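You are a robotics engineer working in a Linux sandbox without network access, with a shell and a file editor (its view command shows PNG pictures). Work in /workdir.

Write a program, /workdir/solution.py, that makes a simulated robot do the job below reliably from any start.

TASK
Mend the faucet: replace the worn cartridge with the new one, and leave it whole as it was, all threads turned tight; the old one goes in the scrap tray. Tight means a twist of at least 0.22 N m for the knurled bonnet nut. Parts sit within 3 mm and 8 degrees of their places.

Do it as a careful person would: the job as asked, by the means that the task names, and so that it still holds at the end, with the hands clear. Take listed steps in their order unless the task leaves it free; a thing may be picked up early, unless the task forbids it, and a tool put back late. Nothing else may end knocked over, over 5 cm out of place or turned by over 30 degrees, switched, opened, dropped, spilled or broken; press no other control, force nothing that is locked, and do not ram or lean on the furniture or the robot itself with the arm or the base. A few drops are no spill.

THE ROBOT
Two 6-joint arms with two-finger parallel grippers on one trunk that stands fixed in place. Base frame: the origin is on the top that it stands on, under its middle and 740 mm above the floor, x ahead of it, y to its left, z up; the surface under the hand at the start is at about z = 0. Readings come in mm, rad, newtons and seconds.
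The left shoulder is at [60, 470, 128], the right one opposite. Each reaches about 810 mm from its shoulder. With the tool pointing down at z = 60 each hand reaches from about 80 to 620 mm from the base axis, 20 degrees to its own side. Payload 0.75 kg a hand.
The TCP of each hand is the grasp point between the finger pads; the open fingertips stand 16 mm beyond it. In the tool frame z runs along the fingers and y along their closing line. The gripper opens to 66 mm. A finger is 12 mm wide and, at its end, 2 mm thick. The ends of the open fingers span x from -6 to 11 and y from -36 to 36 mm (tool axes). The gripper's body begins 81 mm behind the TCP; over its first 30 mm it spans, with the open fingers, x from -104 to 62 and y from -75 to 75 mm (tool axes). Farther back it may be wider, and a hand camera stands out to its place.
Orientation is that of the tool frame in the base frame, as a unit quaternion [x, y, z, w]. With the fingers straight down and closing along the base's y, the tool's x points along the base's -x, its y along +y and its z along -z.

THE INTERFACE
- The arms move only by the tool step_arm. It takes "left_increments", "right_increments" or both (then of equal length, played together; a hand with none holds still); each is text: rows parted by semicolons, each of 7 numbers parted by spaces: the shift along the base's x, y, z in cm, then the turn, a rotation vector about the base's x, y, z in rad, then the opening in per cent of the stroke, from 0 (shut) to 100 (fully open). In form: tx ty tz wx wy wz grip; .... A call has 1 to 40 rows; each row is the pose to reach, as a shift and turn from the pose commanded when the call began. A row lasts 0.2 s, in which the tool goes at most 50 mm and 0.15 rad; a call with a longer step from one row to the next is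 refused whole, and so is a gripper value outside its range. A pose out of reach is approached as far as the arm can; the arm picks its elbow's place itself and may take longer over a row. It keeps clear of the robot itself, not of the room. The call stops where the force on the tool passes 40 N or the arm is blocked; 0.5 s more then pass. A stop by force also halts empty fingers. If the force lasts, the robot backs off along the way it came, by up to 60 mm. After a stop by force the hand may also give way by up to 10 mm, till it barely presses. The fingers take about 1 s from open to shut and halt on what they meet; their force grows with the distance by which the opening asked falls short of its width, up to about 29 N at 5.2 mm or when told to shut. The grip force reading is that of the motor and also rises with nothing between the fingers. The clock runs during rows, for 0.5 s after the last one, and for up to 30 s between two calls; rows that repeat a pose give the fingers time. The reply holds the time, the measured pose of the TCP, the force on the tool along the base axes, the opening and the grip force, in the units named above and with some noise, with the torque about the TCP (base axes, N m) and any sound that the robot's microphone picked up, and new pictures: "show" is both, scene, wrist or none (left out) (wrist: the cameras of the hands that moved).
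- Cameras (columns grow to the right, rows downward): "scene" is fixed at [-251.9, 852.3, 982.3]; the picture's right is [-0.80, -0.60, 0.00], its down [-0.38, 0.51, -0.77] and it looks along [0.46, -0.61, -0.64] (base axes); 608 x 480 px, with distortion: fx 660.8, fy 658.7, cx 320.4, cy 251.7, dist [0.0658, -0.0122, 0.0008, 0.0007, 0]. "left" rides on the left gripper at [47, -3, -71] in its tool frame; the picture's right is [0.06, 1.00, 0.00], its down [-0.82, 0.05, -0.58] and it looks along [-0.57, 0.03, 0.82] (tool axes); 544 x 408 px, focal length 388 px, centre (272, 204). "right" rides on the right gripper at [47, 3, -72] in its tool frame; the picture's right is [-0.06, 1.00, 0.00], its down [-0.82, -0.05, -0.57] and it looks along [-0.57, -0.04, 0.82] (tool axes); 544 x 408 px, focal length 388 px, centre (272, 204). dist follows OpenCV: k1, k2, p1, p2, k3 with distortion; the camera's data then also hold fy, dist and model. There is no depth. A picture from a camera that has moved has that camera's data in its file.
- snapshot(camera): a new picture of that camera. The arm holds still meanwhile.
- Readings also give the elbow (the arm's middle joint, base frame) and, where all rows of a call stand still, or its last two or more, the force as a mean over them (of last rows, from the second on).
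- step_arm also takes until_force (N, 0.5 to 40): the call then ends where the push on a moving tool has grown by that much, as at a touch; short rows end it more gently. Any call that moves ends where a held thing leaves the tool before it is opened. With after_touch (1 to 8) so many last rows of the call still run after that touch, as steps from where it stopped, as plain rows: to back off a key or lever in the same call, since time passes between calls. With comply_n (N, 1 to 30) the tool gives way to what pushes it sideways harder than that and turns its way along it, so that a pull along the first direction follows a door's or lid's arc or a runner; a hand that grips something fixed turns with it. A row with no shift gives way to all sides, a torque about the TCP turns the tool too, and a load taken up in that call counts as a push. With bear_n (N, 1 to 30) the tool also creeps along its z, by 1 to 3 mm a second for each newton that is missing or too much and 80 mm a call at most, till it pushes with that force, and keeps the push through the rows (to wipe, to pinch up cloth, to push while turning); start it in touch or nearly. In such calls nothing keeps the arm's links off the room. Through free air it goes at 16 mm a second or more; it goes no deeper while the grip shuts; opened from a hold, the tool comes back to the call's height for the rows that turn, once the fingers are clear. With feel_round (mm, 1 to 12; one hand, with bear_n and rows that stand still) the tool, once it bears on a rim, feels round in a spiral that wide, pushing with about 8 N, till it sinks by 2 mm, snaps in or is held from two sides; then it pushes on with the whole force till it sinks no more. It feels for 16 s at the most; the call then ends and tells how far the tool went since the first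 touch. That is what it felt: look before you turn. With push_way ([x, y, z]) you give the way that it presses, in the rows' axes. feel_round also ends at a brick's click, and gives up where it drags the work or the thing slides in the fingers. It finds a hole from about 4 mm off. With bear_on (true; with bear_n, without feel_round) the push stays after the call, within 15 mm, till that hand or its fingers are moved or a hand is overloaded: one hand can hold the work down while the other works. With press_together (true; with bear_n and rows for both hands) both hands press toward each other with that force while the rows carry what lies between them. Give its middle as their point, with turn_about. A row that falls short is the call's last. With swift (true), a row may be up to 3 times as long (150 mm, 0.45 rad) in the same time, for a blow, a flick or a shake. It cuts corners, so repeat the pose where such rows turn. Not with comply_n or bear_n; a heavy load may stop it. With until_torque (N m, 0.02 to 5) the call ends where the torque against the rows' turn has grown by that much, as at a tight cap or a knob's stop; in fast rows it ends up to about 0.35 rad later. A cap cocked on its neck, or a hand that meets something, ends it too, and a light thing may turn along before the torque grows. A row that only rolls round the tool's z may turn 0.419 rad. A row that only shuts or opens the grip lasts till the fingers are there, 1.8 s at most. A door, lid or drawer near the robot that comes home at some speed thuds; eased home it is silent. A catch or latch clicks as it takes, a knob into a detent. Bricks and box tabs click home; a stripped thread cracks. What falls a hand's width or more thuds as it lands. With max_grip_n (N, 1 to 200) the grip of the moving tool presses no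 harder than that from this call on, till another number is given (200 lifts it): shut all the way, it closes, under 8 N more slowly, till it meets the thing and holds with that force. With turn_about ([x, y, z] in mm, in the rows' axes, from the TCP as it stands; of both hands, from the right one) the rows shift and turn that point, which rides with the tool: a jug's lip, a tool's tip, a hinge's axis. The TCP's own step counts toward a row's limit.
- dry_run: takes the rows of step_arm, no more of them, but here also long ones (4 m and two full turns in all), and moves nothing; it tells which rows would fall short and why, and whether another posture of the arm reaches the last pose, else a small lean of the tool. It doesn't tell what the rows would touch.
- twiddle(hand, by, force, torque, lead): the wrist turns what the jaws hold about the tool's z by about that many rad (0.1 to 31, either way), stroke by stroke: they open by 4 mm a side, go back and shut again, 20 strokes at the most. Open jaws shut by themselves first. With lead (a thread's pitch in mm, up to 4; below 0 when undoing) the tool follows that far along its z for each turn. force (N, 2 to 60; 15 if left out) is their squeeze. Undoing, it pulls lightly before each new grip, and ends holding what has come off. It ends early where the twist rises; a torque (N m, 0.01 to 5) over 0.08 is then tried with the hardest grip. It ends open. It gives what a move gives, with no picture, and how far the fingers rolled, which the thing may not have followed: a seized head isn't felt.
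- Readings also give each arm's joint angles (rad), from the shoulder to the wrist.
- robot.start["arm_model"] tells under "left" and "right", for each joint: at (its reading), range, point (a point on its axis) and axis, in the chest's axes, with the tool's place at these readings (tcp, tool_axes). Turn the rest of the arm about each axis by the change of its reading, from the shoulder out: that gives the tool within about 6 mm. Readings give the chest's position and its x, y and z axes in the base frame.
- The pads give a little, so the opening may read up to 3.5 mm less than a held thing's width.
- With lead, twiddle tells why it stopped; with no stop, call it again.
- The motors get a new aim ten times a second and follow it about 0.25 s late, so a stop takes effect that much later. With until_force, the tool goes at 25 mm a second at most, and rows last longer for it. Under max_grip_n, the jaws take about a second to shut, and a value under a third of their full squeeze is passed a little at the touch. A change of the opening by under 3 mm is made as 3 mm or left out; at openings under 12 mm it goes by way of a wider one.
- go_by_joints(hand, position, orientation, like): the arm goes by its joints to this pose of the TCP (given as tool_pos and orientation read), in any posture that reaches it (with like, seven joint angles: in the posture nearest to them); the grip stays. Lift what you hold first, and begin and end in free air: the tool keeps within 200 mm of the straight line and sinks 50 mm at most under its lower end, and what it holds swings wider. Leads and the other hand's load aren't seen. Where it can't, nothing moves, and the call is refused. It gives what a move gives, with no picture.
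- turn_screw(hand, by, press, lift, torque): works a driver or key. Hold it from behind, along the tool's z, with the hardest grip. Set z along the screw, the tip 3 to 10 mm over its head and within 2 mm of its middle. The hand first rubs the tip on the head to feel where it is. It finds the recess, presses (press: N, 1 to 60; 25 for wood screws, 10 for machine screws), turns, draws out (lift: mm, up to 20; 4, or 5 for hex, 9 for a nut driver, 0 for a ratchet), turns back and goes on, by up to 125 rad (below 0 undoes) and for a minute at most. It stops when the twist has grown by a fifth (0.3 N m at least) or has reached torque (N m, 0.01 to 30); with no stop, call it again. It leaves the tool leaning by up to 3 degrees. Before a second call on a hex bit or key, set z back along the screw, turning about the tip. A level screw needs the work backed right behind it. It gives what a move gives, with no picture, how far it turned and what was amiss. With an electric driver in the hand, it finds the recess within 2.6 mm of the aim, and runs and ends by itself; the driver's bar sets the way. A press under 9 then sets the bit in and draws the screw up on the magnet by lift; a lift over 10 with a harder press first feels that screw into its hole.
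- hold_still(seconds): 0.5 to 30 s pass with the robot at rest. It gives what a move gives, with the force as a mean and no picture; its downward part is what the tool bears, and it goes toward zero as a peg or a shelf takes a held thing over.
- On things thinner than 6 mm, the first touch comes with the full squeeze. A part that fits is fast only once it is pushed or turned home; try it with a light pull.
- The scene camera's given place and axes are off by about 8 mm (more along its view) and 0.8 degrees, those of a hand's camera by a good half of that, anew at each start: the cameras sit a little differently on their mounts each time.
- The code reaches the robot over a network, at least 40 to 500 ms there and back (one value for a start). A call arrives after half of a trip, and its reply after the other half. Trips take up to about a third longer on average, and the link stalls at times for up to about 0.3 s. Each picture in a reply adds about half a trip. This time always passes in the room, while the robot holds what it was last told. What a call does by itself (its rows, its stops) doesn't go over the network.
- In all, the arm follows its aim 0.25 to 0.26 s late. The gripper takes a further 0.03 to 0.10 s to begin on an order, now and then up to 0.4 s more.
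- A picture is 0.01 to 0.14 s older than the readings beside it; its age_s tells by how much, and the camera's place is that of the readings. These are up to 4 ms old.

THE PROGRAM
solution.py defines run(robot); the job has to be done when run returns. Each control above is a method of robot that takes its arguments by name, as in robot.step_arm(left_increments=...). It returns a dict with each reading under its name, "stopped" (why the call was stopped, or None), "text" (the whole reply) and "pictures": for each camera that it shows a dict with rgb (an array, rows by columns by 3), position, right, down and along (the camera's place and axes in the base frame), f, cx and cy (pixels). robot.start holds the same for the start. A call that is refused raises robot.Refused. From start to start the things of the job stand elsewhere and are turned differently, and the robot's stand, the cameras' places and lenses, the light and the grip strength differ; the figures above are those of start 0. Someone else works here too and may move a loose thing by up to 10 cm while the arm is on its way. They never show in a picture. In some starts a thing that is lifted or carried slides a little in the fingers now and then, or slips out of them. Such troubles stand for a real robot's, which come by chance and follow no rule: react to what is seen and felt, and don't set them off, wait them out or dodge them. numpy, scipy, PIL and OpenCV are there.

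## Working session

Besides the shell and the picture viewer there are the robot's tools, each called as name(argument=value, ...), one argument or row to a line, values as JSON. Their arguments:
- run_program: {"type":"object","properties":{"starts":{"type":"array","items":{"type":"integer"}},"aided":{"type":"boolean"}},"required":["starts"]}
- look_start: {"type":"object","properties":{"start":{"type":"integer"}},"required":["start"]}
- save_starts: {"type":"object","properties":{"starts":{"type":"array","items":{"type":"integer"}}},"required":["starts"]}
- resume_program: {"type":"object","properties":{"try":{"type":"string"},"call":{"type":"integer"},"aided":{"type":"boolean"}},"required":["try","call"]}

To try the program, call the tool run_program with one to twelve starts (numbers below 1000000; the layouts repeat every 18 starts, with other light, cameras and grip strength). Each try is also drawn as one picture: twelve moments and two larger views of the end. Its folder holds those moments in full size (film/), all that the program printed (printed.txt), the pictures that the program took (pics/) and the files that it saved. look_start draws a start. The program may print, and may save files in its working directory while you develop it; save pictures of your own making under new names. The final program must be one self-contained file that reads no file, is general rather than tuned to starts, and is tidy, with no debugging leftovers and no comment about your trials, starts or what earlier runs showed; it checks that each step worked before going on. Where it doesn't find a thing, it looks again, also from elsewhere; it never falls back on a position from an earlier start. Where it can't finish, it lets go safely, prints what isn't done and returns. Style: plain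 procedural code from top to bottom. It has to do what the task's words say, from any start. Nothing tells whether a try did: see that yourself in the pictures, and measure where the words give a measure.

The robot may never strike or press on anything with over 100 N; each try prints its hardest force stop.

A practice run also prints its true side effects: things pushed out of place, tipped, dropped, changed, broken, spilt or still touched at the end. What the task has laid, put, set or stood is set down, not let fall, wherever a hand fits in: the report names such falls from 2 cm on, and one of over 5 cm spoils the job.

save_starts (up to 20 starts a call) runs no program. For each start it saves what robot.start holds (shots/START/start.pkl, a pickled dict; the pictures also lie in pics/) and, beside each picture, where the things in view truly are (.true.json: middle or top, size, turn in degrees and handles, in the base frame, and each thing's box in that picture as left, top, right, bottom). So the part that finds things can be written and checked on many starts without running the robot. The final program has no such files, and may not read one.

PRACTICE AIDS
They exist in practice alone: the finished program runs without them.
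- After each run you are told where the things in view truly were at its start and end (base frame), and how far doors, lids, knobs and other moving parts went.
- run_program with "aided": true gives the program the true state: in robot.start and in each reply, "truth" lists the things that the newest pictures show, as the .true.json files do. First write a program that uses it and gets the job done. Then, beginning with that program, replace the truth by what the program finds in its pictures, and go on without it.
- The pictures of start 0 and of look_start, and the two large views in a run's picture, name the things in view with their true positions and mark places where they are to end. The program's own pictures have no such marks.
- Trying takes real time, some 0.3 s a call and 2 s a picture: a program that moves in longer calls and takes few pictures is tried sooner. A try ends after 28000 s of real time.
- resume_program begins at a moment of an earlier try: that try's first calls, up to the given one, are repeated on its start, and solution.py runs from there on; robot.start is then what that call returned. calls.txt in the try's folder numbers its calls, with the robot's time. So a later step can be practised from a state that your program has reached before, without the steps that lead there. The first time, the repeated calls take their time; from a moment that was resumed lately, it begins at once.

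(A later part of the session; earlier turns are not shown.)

View /workdir/runs/029_start2/film.png

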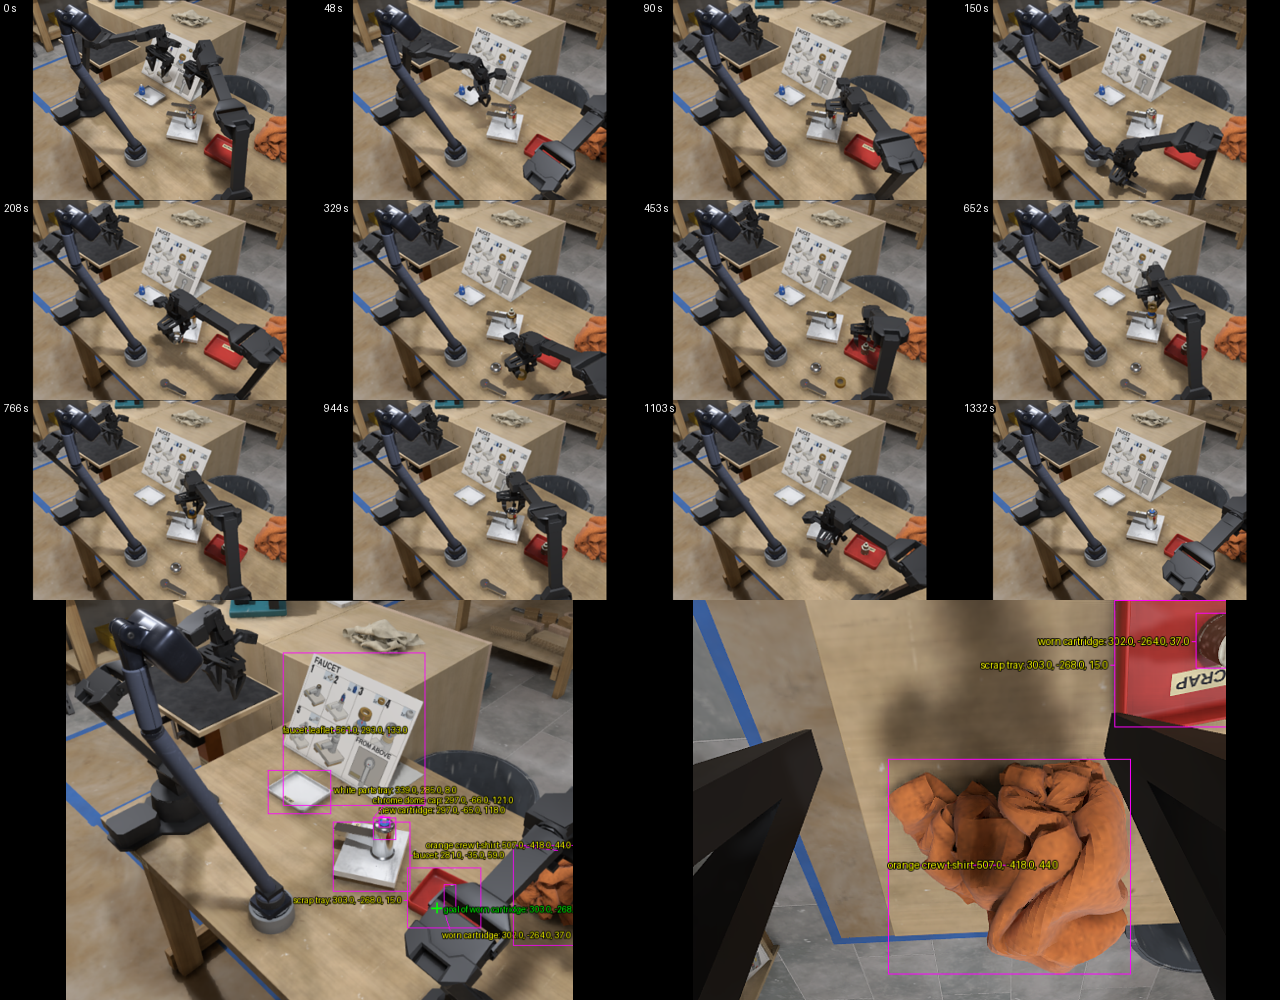

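```bash
cd /workdir; ls; wc -l src/*.py; cat src/a_base.py src/b_vision.py
```

```text
__pycache__
dev
mk.sh
pics
runs
shots
solution.py
src
src_old1
src_old2
start0
  362 src/a_base.py
  270 src/b_vision.py
  142 src/c_parts.py
  133 src/d_calib.py
  170 src/e_find.py
  353 src/f_handle.py
  220 src/g_job.py
 1650 total
"""Replace the worn cartridge of a single-lever faucet.

Both hands first calibrate themselves on the faucet with their own cameras. The nearer hand
takes off lever, dome cap and bonnet nut and stands them on the bench. The right hand sets the
worn cartridge in the scrap tray and the left hand fits the new one. The nearer hand then
screws the nut tight and presses cap and lever home.

Lengths are in mm, angles in degrees (joints in rad), poses are 4 x 4 matrices. A part's frame
has its origin in the middle of its underside, z up, and -y toward spout, key or lever arm.
"""
from contextlib import suppress
from itertools import product

import cv2
import numpy as np
from scipy.ndimage import gaussian_filter1d
from scipy.optimize import least_squares
from scipy.spatial.transform import Rotation

HANDS = ("left", "right")
SIDE = {"left": 1, "right": -1}
FULL_OPENING = 66.0
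FINGERTIP = 16.0        # the fingertips lie this far beyond the TCP
WRIST = 200.0           # the wrist lies this far behind it
REACH = 586.0           # how far the wrist may be from the shoulder with the elbow still bent
PAD_MIDDLE = 2.0        # and the middle of the pads this far along the tool's x

# The arm's errors: six joint offsets and the wrist's sag (degrees), a height offset (mm),
# then the shift (mm) and turn (degrees) of the camera on its mount.
ERROR_SPREAD = np.array([0.7, 0.7, 1.5, 3, 3, 3, 0.5, 4, 5, 5, 6, 0.5, 0.5, 0.5])

state = {}


class Trouble(Exception):
    """A step that cannot be done."""


class Setback(Trouble):
    """A step that went amiss and is worth another try."""


# ---------------------------------------------------------------- poses

def pose(position=(0, 0, 0), turn=(0, 0, 0)):
    """A pose from a position and a rotation vector."""
    result = np.eye(4)
    result[:3, :3] = cv2.Rodrigues(np.radians(np.array(turn, float)))[0]
    result[:3, 3] = position
    return result


def inverse(frame):
    return np.linalg.inv(frame)


def carry(frame, points):
    return np.asarray(points, float) @ frame[:3, :3].T + frame[:3, 3]


def turn_of(frame):
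    return Rotation.from_matrix(frame[:3, :3]).as_rotvec(degrees=True)


def wrap(angle):
    return (angle + 180) % 360 - 180


def heading(frame):
    """How far a frame's y axis is turned from the base's y, seen from above."""
    return np.degrees(np.arctan2(-frame[0, 1], frame[1, 1]))


def slant(frame):
    """The angle between a frame's z axis and the plumb line."""
    return np.degrees(np.arccos(min(1.0, abs(frame[2, 2]))))


def lean_of(tool):
    """The level rotation vector that takes a tool from straight down to where it points."""
    axis = np.cross((0, 0, -1), tool[:3, 2])
    return axis * np.degrees(np.arccos(np.clip(-tool[2, 2], -1, 1))) / max(np.linalg.norm(axis), 1e-9)


def standing(x, y, z=0.0, yaw=0.0):
    return pose((x, y, z), (0, 0, yaw))


def raised(frame, height):
    return pose((0, 0, height)) @ frame


def pointing(position, yaw, tilt=0.0):
    """A tool pose with level closing line, the fingers tilted from straight down toward yaw."""
    return pose(position, (0, 0, yaw)) @ pose(turn=(0, 180 - tilt, 0))


# ---------------------------------------------------------------- the arms

def other(hand):
    return HANDS[hand == "left"]


def note(reply):
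    state["reading"] = reply
    state["snapped"] |= "snap" in reply.get("text", "")
    return reply


def read(hand, name):
    return np.array(state["reading"][f"{hand}_{name}"], float)


def read_joints(hand):
    return read(hand, "joint angles")[state[hand]["moving"]]


def read_tool(hand):
    tool = pose(read(hand, "tool_pos"))
    tool[:3, :3] = Rotation.from_quat(read(hand, "orientation")).as_matrix()
    return tool


def set_up(robot):
    state.clear()
    state.update(robot=robot, reading=robot.start, snapped=False)
    chest = np.array(robot.start["chest position"], float)
    for hand in HANDS:
        model = robot.start["arm_model"][hand]
        lengths = np.linalg.norm(model["axis"], axis=1)
        moving = lengths > 0.5
        tool = pose(chest + model["tcp"])
        tool[:3, :3] = Rotation.from_matrix(np.transpose(model["tool_axes"])).as_matrix()
        state[hand] = {
            "moving": moving,
            "at": np.array(model["at"])[moving],
            "range": np.array(model["range"])[moving],
            "points": np.array(model["point"])[moving] + chest,
            "axes": np.array(model["axis"])[moving] / lengths[moving, None],
            "tool": tool,
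            "errors": np.zeros(len(ERROR_SPREAD)),
            "opening": FULL_OPENING,
            "holding": None,
            "strain": np.zeros(6),
            "parked": False,
        }
        state[hand]["mount"] = inverse(read_tool(hand)) @ given_camera(robot.start["pictures"][hand])


def forward(hand, joints):
    """The tool's pose at these joint angles, and a point and direction of each joint's axis."""
    arm = state[hand]
    rotation, shift = np.eye(3), np.zeros(3)
    points, axes = np.empty((6, 3)), np.empty((6, 3))
    for k, angle in enumerate(joints - arm["at"]):
        points[k] = rotation @ arm["points"][k] + shift
        axes[k] = rotation @ arm["axes"][k]
        rotation = rotation @ cv2.Rodrigues(arm["axes"][k] * angle)[0]
        shift = points[k] - rotation @ arm["points"][k]
    moved = np.eye(4)
    moved[:3, :3], moved[:3, 3] = rotation, shift
    return moved @ arm["tool"], points, axes


def joint_offsets(tool, axes, errors):
    """True joint angles less those read; the wrist also gives way to the hand's weight."""
    offsets = errors[:6].copy()
    offsets[3:5] += errors[6] * (axes[3:5] @ (-tool[1, 2], tool[0, 2], 0))
    return np.radians(offsets)


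def corrected(hand, tool, joints, errors):
    """Where a tool truly is that is read at this pose."""
    nominal, _, axes = forward(hand, joints)
    true = forward(hand, joints + joint_offsets(nominal, axes, errors))[0]
    return raised(true @ inverse(nominal) @ tool, errors[7])


def tool_now(hand):
    return corrected(hand, read_tool(hand), read_joints(hand), state[hand]["errors"])


def solve_joints(hand, goal, joints):
    """The joint readings near the given ones that bring the true tool to goal, and the miss."""
    errors = state[hand]["errors"]
    goal = raised(goal, -errors[7])
    for _ in range(25):
        nominal, _, axes = forward(hand, joints)
        tool, points, axes = forward(hand, joints + joint_offsets(nominal, axes, errors))
        turn = cv2.Rodrigues(goal[:3, :3] @ tool[:3, :3].T)[0].ravel()
        miss = np.r_[goal[:3, 3] - tool[:3, 3], 200 * turn]
        if np.abs(miss).max() < 0.02:
            break
        jacobian = np.vstack([np.cross(axes, tool[:3, 3] - points).T, 200 * axes.T])
        step = np.linalg.solve(jacobian.T @ jacobian + 9 * np.eye(6), jacobian.T @ miss)
        joints = joints + step * min(1.0, 0.3 / np.abs(step).max())
        joints[2] = max(joints[2], 0.25)
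    return joints, np.linalg.norm(miss)


def leeway(hand, joints):
    """How far (rad) a posture is from the joints' ends, a stretched elbow and a straight wrist."""
    low, high = state[hand]["range"].T
    return min((joints - low).min(), (high - joints).min(), joints[2] - 0.38, joints[4] - 0.2)


def plan_line(hand, joints, start, goal, pace=35.0):
    """Postures along the straight line from start to goal, and the least leeway on it."""
    leans = [lean_of(frame) for frame in (start, goal)]
    yaws = [heading(pose(turn=-lean) @ frame) for lean, frame in zip(leans, (start, goal))]
    lean = leans[1] - leans[0]
    way = goal[:3, 3] - start[:3, 3]
    shortest = wrap(yaws[1] - yaws[0])
    plans = []
    for swing in (shortest, shortest - np.copysign(360, shortest)):
        count = int(max(np.linalg.norm(way) / pace, np.hypot(swing, np.linalg.norm(lean)) / 7)) + 1
        postures, least = [joints], np.inf
        for part in np.arange(1, count + 1) / count:
            point = pose(start[:3, 3] + way * part, leans[0] + lean * part)
            point = point @ pointing((0, 0, 0), yaws[0] + swing * part)
            posture, miss = solve_joints(hand, point, postures[-1])
            postures.append(posture)
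            least = min(least, leeway(hand, posture) - miss / 10)
        plans.append((postures[1:], least))
        low, high = state[hand]["range"][5]
        if low < postures[-1][5] < high:
            return plans[-1]
    return max(plans, key=lambda plan: plan[1])


def route_leeway(hand, goals):
    """The least leeway on the way from where the hand is through these poses."""
    joints, start, least = read_joints(hand), tool_now(hand), np.inf
    for goal in goals:
        postures, room = plan_line(hand, joints, start, goal, pace=80)
        joints, start, least = postures[-1], goal, min(least, room)
        if least < -0.3:
            break
    return least


def step(hand, rows, **options):
    """Play rows of shift (mm) and turn (degrees) with the hand's present opening."""
    grip = 100 * state[hand]["opening"] / FULL_OPENING
    lines = [np.r_[np.array(row[:3]) / 10, np.radians(row[3:]), grip] for row in rows]
    text = "; ".join(" ".join(f"{value:.4f}" for value in line) for line in lines)
    state[hand]["parked"] = False
    return note(state["robot"].step_arm(**{f"{hand}_increments": text}, **options))


def glide(hand, row, rest=0):
    """Shift and turn by one row's worth, in as many rows as that takes."""
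    count = int(max(np.linalg.norm(row[:3]) / 20, np.linalg.norm(row[3:]) / 5)) + 1
    return step(hand, [row * min((k + 1) / count, 1) for k in range(count + rest)])


def has_lost(hand):
    part = state[hand]["holding"]
    return part is not None and read(hand, "grip_width") < part["width"] - 6


def check_hold(hand):
    if has_lost(hand):
        raise Setback(f"the {state[hand]['holding']['name']} slipped out of the {hand} hand")


def move(hand, goal, pace=35.0, rest=1):
    """Move the true tool straight to goal, at most pace mm a row."""
    start = tool_now(hand)
    first = solve_joints(hand, start, read_joints(hand))[0]
    postures = [first] + plan_line(hand, first, start, goal, pace)[0]
    frames = [forward(hand, first)[0]]
    for before, after in zip(postures, postures[1:]):
        end = forward(hand, after)[0]
        count = int(max(np.linalg.norm((end - frames[-1])[:3, 3]) / 44,
                        np.linalg.norm(turn_of(end @ inverse(frames[-1]))) / 7.5)) + 1
        frames += [forward(hand, before + (after - before) * (k + 1) / count)[0] for k in range(count)]
    for begin in range(0, len(frames) - 1, 22):
        origin = frames[begin]
        rows = [np.r_[frame[:3, 3] - origin[:3, 3], turn_of(frame @ inverse(origin))]
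                for frame in frames[begin + 1:begin + 23]]
        if begin + 23 >= len(frames):
            rows += rows[-1:] * rest
        stopped = step(hand, rows)["stopped"]
        check_hold(hand)
        if stopped:
            raise Setback(f"the {hand} hand was stopped on its way ({stopped})")


def roll(hand, angle, rise=0.0, pace=8.0, **options):
    """Turn the last joint alone, anticlockwise seen from above, and lift the hand meanwhile."""
    count = int(abs(angle) / pace) + 1
    whole = np.r_[0, 0, rise, -read_tool(hand)[:3, 2] * angle]
    return step(hand, [whole * (k + 1) / count for k in range(count)], **options)


def gap_to(hand, goal):
    """The shift and the turn from the true tool to goal."""
    tool = tool_now(hand)
    return goal[:3, 3] - tool[:3, 3], turn_of(goal @ inverse(tool))


def nudge(hand, goal, point=(0, 0, 0), gain=0.8):
    """Swing the wrist, which hardly sticks, so that a point in the hand comes over its place."""
    tool = tool_now(hand)
    wrist, here = carry(tool, (0, 0, -WRIST)), carry(tool, point)
    miss = (carry(goal, point) - here) * (gain, gain, 0)
    swing = np.degrees(np.cross((0, 0, 1), miss) / (here - wrist)[2])
    turn = swing + tool[:3, 2] * ((gain * gap_to(hand, goal)[1] - swing) @ tool[:3, 2])
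    glide(hand, np.r_[np.cross(np.radians(turn), tool[:3, 3] - wrist), turn])


def settle(hand, goal, within=0.7, point=(0, 0, 0), tries=10):
    """Work off what the joints' friction leaves of the way to goal; returns the sideways miss."""
    for attempt in range(tries + 1):
        shift, turn = gap_to(hand, goal)
        miss = np.linalg.norm((carry(goal, point) - carry(tool_now(hand), point))[:2])
        at_wrist = shift + np.cross(np.radians(turn), goal[:3, 2] * -WRIST)
        rough = np.linalg.norm(at_wrist[:2]) > 4 or abs(shift[2]) > 2
        if attempt == tries or miss < within and not rough and abs(turn[2]) < 1.5:
            return miss
        if rough and attempt < tries - 3:
            glide(hand, np.r_[shift, turn] * 0.8)
        else:
            nudge(hand, goal, point)


def set_grip(hand, opening):
    """Open or shut the fingers and wait till they have come to rest."""
    state[hand]["opening"] = opening
    for rows in (3, 2, 2, 2):
        before = read(hand, "grip_width")
        step(hand, [np.zeros(6)] * rows)
        width = read(hand, "grip_width")
        if abs(width - opening) < 1 or abs(width - before) < 0.4:
            break


def shoulder(hand):
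    return state[hand]["points"][1]


def bearing(hand, point):
    """The direction and distance from a hand's shoulder to a point, seen from above."""
    x, y = np.array(point[:2]) - shoulder(hand)[:2]
    return np.degrees(np.arctan2(y, x)), np.hypot(x, y)


def stretch(hand, tool):
    return np.linalg.norm(carry(tool, (0, 0, -WRIST)) - shoulder(hand))


def within_reach(hand, tool, reach=REACH):
    """The pose with the fingers leant outward as far as the arm needs to get there."""
    outward = np.radians(bearing(hand, tool[:2, 3])[0])
    for lean in range(60):
        leant = pose(tool[:3, 3], (lean * np.sin(outward), -lean * np.cos(outward), 0)) @ pose(-tool[:3, 3]) @ tool
        if stretch(hand, leant) <= reach:
            break
    return leant


# ---------------------------------------------------------------- pictures

ANY, WARMER, COOLER, DARKER = range(4)      # how the inside of an outline differs from the outside


def given_camera(picture):
    camera = pose(picture["position"])
    axes = np.column_stack([picture["right"], picture["down"], picture["along"]])
    camera[:3, :3] = Rotation.from_matrix(axes).as_matrix()
    return camera


def look(hand):
    """A picture of the resting hand's camera, with the readings that go with it."""
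    picture = step(hand, [np.zeros(6)] * 2, show="wrist")["pictures"][hand]
    return {
        "hand": hand,
        "rgb": cv2.GaussianBlur(picture["rgb"].astype(np.float32), (0, 0), 0.8),
        "f": picture["f"],
        "centre": np.array([picture["cx"], picture["cy"]]),
        "tool": read_tool(hand),
        "joints": read_joints(hand),
        "width": float(read(hand, "grip_width")),
        "given": given_camera(picture),
    }


def mount(hand, errors=None):
    """The camera's pose in the tool's frame."""
    errors = state[hand]["errors"] if errors is None else errors
    return state[hand]["mount"] @ pose(errors[8:11], errors[11:14])


def tool_of(view, errors=None):
    errors = state[view["hand"]]["errors"] if errors is None else errors
    return corrected(view["hand"], view["tool"], view["joints"], errors)


def camera_of(view, errors=None):
    return tool_of(view, errors) @ mount(view["hand"], errors)


def project(view, in_camera, points):
    points = carry(in_camera, points)
    return view["centre"] + view["f"] * points[..., :2] / np.maximum(points[..., 2:], 1.0)


def on_level(view, pixels, height):
    """Where the lines of sight through these pixels meet a level plane."""
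    camera = camera_of(view)
    flat = (np.atleast_2d(pixels) - view["centre"]) / view["f"]
    rays = np.c_[flat, np.ones(len(flat))] @ camera[:3, :3].T
    return camera[:3, 3] + rays * (height - camera[2, 3]) / np.minimum(rays[:, 2:], -0.02)


def sample(image, pixels, outside=0):
    pixels = pixels.astype(np.float32)
    return cv2.remap(image, pixels[..., 0], pixels[..., 1], cv2.INTER_LINEAR,
                     borderMode=cv2.BORDER_CONSTANT, borderValue=outside)


def warmth(rgb):
    return np.log((rgb[..., 0] + 8) / (rgb[..., 2] + 8))


def redness(rgb):
    red, green, blue = np.moveaxis(rgb, -1, 0)
    return np.minimum(red - 2 * green + blue, red - blue) / (red + 25)


def blueness(rgb):
    red, green, blue = np.moveaxis(rgb, -1, 0)
    return (blue - (red + green) / 2) / (blue + 25)


def patches(score, level, smallest=5):
    """The patches where score passes level: rows of column, row and area."""
    count, _, stats, middles = cv2.connectedComponentsWithStats((score > level).astype(np.uint8))
    found = np.c_[middles, stats[:, cv2.CC_STAT_AREA]][1:count]
    return found[found[:, 2] >= smallest]


def find_dot(view, colour, pixel, radius, reach):
    """The middle of a dot of this colour and about this radius (pixels) near a pixel, or None."""
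    span = int(reach + 2 * radius + 4)
    grid = np.stack(np.meshgrid(*[np.arange(-span, span + 1)] * 2), -1) + np.round(pixel)
    score = colour(sample(view["rgb"], grid))
    smooth = cv2.blur(score, (int(radius) // 2 * 2 + 1,) * 2)
    smooth[np.linalg.norm(grid - pixel, axis=-1) > reach + radius] = -1
    peak = np.unravel_index(smooth.argmax(), smooth.shape)
    if smooth[peak] < 0.12:
        return None
    ground = max(np.median(score[np.linalg.norm(grid - grid[peak], axis=-1) < 2.2 * radius + 2]), 0)
    labels = cv2.connectedComponents((score > (smooth[peak] + ground) / 2).astype(np.uint8))[1]
    dot = labels == labels[peak]
    if labels[peak] == 0 or not 0.3 < dot.sum() / (np.pi * radius ** 2) < 1.7:
        return None
    return grid[dot].mean(0)


# ---------------------------------------------------------------- outlines
# An outline is an array with a row for each sample: a point, a second point a little farther
# along the edge (so that the inside lies to the left as the camera sees it) and the contrast.

def segment(start, end, contrast, count):
    start, end = np.array(start, float), np.array(end, float)
    points = start + (end - start) * ((np.arange(count) + 1) / (count + 1))[:, None]
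    return np.c_[points, points + (end - start) / 100, np.full(count, contrast)]


def arc(radius, height, contrast, middle=0.0, span=360.0, count=48):
    angles = np.radians(middle + span * ((np.arange(count) + 0.5) / count - 0.5))
    ends = [np.c_[radius * np.cos(a), radius * np.sin(a), np.full(count, height)]
            for a in (angles, angles + 0.01)]
    return np.c_[ends[0], ends[1], np.full(count, contrast)]


def unhidden(outline, eye, posts):
    """The samples that no post (radius, bottom, top) on the part's axis hides from the eye."""
    points = outline[:, :3]
    rays = eye - points
    keep = np.ones(len(points), bool)
    for radius, bottom, top in posts:
        first, last = [np.clip((z - points[:, 2]) / rays[:, 2], 0, 1) for z in (bottom, top)]
        nearest = -(points[:, :2] * rays[:, :2]).sum(1) / (rays[:, :2] ** 2).sum(1)
        passing = points[:, :2] + rays[:, :2] * np.clip(nearest, first, last)[:, None]
        keep &= (np.linalg.norm(passing, axis=1) > radius) | (last <= first)
    return outline[keep]


def finger_outline(width):
    pieces = []
    for side in (-1, 1):
        y = side * width / 2
        corners = [(-10.7, y, -30), (-2.6, y, FINGERTIP), (7.5, y, FINGERTIP),
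                   (7.5, y + side * 1.1, FINGERTIP), (12, y + side * 19.3, -15)][::-side]
        counts = [24, 6, 0, 20][::-side]
        pieces += [segment(a, b, DARKER, n) for a, b, n in zip(corners, corners[1:], counts) if n]
    return np.vstack(pieces)


def open_area(view):
    """Which pixels are free of the fingers and the picture's rim."""
    if "open" not in view:
        area = np.zeros(view["rgb"].shape[:2], np.uint8)
        area[3:-3, 3:-3] = 1
        in_camera = inverse(mount(view["hand"]))
        for side in (-1, 1):
            y = side * view["width"] / 2
            corners = [(-15, y, -55), (-2.6, y, FINGERTIP), (7.5, y, FINGERTIP),
                       (15, y + side * 32, -36), (15, y + side * 60, -36), (0, y + side * 60, -60)]
            hull = cv2.convexHull(project(view, in_camera, corners).astype(np.int32))
            cv2.fillConvexPoly(area, hull, 0)
            cv2.polylines(area, [hull], True, 0, 7)
        view["open"] = area
    return view["open"]


def find_edges(view, in_camera, outline, reach):
    """Search across each sample of an outline for its edge: model points, pixels and normals."""
    pixels = project(view, in_camera, outline[:, :3])
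    along = project(view, in_camera, outline[:, 3:6]) - pixels
    normals = np.c_[-along[:, 1], along[:, 0]] / (np.linalg.norm(along, axis=1)[:, None] + 1e-9)
    offsets = np.arange(-reach - 4, reach + 4.1, 0.5)
    lines = pixels[:, None] + normals[:, None] * offsets[:, None]
    colours = sample(view["rgb"], lines)
    slope = np.linalg.norm(gaussian_filter1d(colours, 1.5, axis=1, order=1), axis=2)
    inner, outer = np.roll(colours, 6, 1), np.roll(colours, -6, 1)
    warmer = warmth(inner) - warmth(outer)
    darker = np.log((outer.sum(2) + 30) / (inner.sum(2) + 30))
    contrast = outline[:, 6:7].astype(int)
    fitting = np.choose(contrast, [np.ones_like(warmer), warmer / 0.5, -warmer / 0.3, darker])
    usable = (sample(open_area(view), lines) > 0) | (contrast == DARKER)
    usable &= (np.abs(offsets) <= reach) & (fitting > 0.4) & (colours.min(2) + colours.max(2) > 0)
    usable &= (slope >= np.roll(slope, 1, 1)) & (slope > np.roll(slope, -1, 1)) & (slope > 1.0)
    nearness = 1 - 0.5 * (offsets / reach) ** 2
    score = np.where(usable, np.sqrt(slope) * np.minimum(fitting, 1) * nearness, 0)
    found = score.max(1) > 0
    rows, best = np.flatnonzero(found), score.argmax(1)[found]
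    before, at, after = slope[rows, best - 1], slope[rows, best], slope[rows, best + 1]
    exact = offsets[best] + 0.25 * (before - after) / (before - 2 * at + after)
    return outline[found, :3], pixels[found] + normals[found] * exact[:, None], normals[found]


def find_dots(view, in_camera, dots, reach):
    """Those dots of a shape that show: their points on the shape and their pixels."""
    found = []
    for point, radius, colour in dots:
        size = view["f"] * radius / np.linalg.norm(carry(in_camera, point))
        pixel = find_dot(view, colour, project(view, in_camera, point), size, reach)
        if pixel is not None:
            found.append((point, pixel))
    return found


def measure(view, in_camera, shape, reach):
    """Find a shape's edges and dots: their points on the shape, their pixels and normals."""
    outline, dots = shape(inverse(in_camera)[:3, 3])
    found = [find_edges(view, in_camera, outline, reach)]
    for point, pixel in find_dots(view, in_camera, dots, reach):
        found.append((np.tile(point, (8, 1)), np.tile(pixel, (8, 1)), np.tile(np.eye(2), (4, 1))))
    return [np.vstack(column) for column in zip(*found)]


def misfit(view, in_camera, measured):
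    points, pixels, normals = measured
    return ((project(view, in_camera, points) - pixels) * normals).sum(1)


def fit(sights, frames, values, spread, reaches):
    """Adjust values till the shapes lie on their edges.

    sights are pairs of view and shape, frames(values) gives each shape's pose in its camera,
    spread is how far each value is expected to be from 0, reaches are the search widths of the
    rounds. Returns the values and, for each sight, how many samples agree with them.
    """
    def residuals(trial, measured, scale):
        pixels = np.concatenate([misfit(view, frame, found) for (view, _), frame, found
                                 in zip(sights, frames(trial), measured)]) / scale
        return np.r_[0.7 * np.sign(pixels) * np.sqrt(np.log1p(pixels ** 2)), trial / spread]

    for reach in reaches:
        measured = [measure(view, frame, shape, reach) for (view, shape), frame in zip(sights, frames(values))]
        values = least_squares(residuals, values, args=(measured, max(0.7, reach / 5)),
                               x_scale=spread, max_nfev=12, ftol=1e-4).x
    agreeing = [int((np.abs(misfit(view, frame, found)) < 1.2).sum())
                for (view, _), frame, found in zip(sights, frames(values), measured)]
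    return values, agreeing


def in_sight(view, in_camera, shape):
    """How many of a shape's samples lie in the open part of the picture."""
    outline, dots = shape(inverse(in_camera)[:3, 3])
    points = np.vstack([outline[:, :3]] + [[point] * 8 for point, _, _ in dots])
    return int(sample(open_area(view), project(view, in_camera, points)[None]).sum())


def fit_part(view, shape, guess, pivot, spread, reaches=(12, 6, 3)):
    """A part's pose from one picture, and what share of it agrees; spread is in pivot's frame."""
    def placed(values):
        return pivot @ pose(values[:3], values[3:]) @ inverse(pivot) @ guess

    from_base = inverse(camera_of(view))
    values, agreeing = fit([(view, shape)], lambda values: [from_base @ placed(values)],
                           np.zeros(6), np.array(spread, float), reaches)
    return placed(values), agreeing[0] / max(in_sight(view, from_base @ placed(values), shape), 50)


def ring_places(view, rings, middle, span=130, count=4):
    """Where near middle an upright part with these level circles on it seems to stand."""
    steps = np.arange(-span - 26, span + 27)
    ground = np.stack(np.meshgrid(steps, steps, [0]), -1)[:, :, 0] + middle
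    shades = np.log(view["rgb"] + 25)
    score = 0
    for radius, height in rings:
        pixels = project(view, inverse(camera_of(view)), ground + (0, 0, height))
        plan, seen = sample(shades, pixels), sample(open_area(view), pixels)
        slopes = [cv2.Sobel(plan, cv2.CV_32F, *order) * seen[..., None] for order in ((1, 0), (0, 1))]
        for angle in np.arange(24) * np.pi / 12:
            across = np.abs(slopes[0] * np.cos(angle) + slopes[1] * np.sin(angle)).max(2)
            along = np.abs(slopes[1] * np.cos(angle) - slopes[0] * np.sin(angle)).max(2)
            x, y = 26 + round(radius * np.cos(angle)), 26 + round(radius * np.sin(angle))
            edge = (across - along) / (across + along + 0.2)
            score = score + edge[y:y + 2 * span + 1, x:x + 2 * span + 1]
    score = cv2.GaussianBlur(score.astype(np.float32), (0, 0), 0.8)
    peaks = np.argwhere(score == cv2.dilate(score, np.ones((15, 15))))
    peaks = peaks[np.argsort(-score[tuple(peaks.T)])[:count]]
    return [ground[row + 26, column + 26] for row, column in peaks]
```

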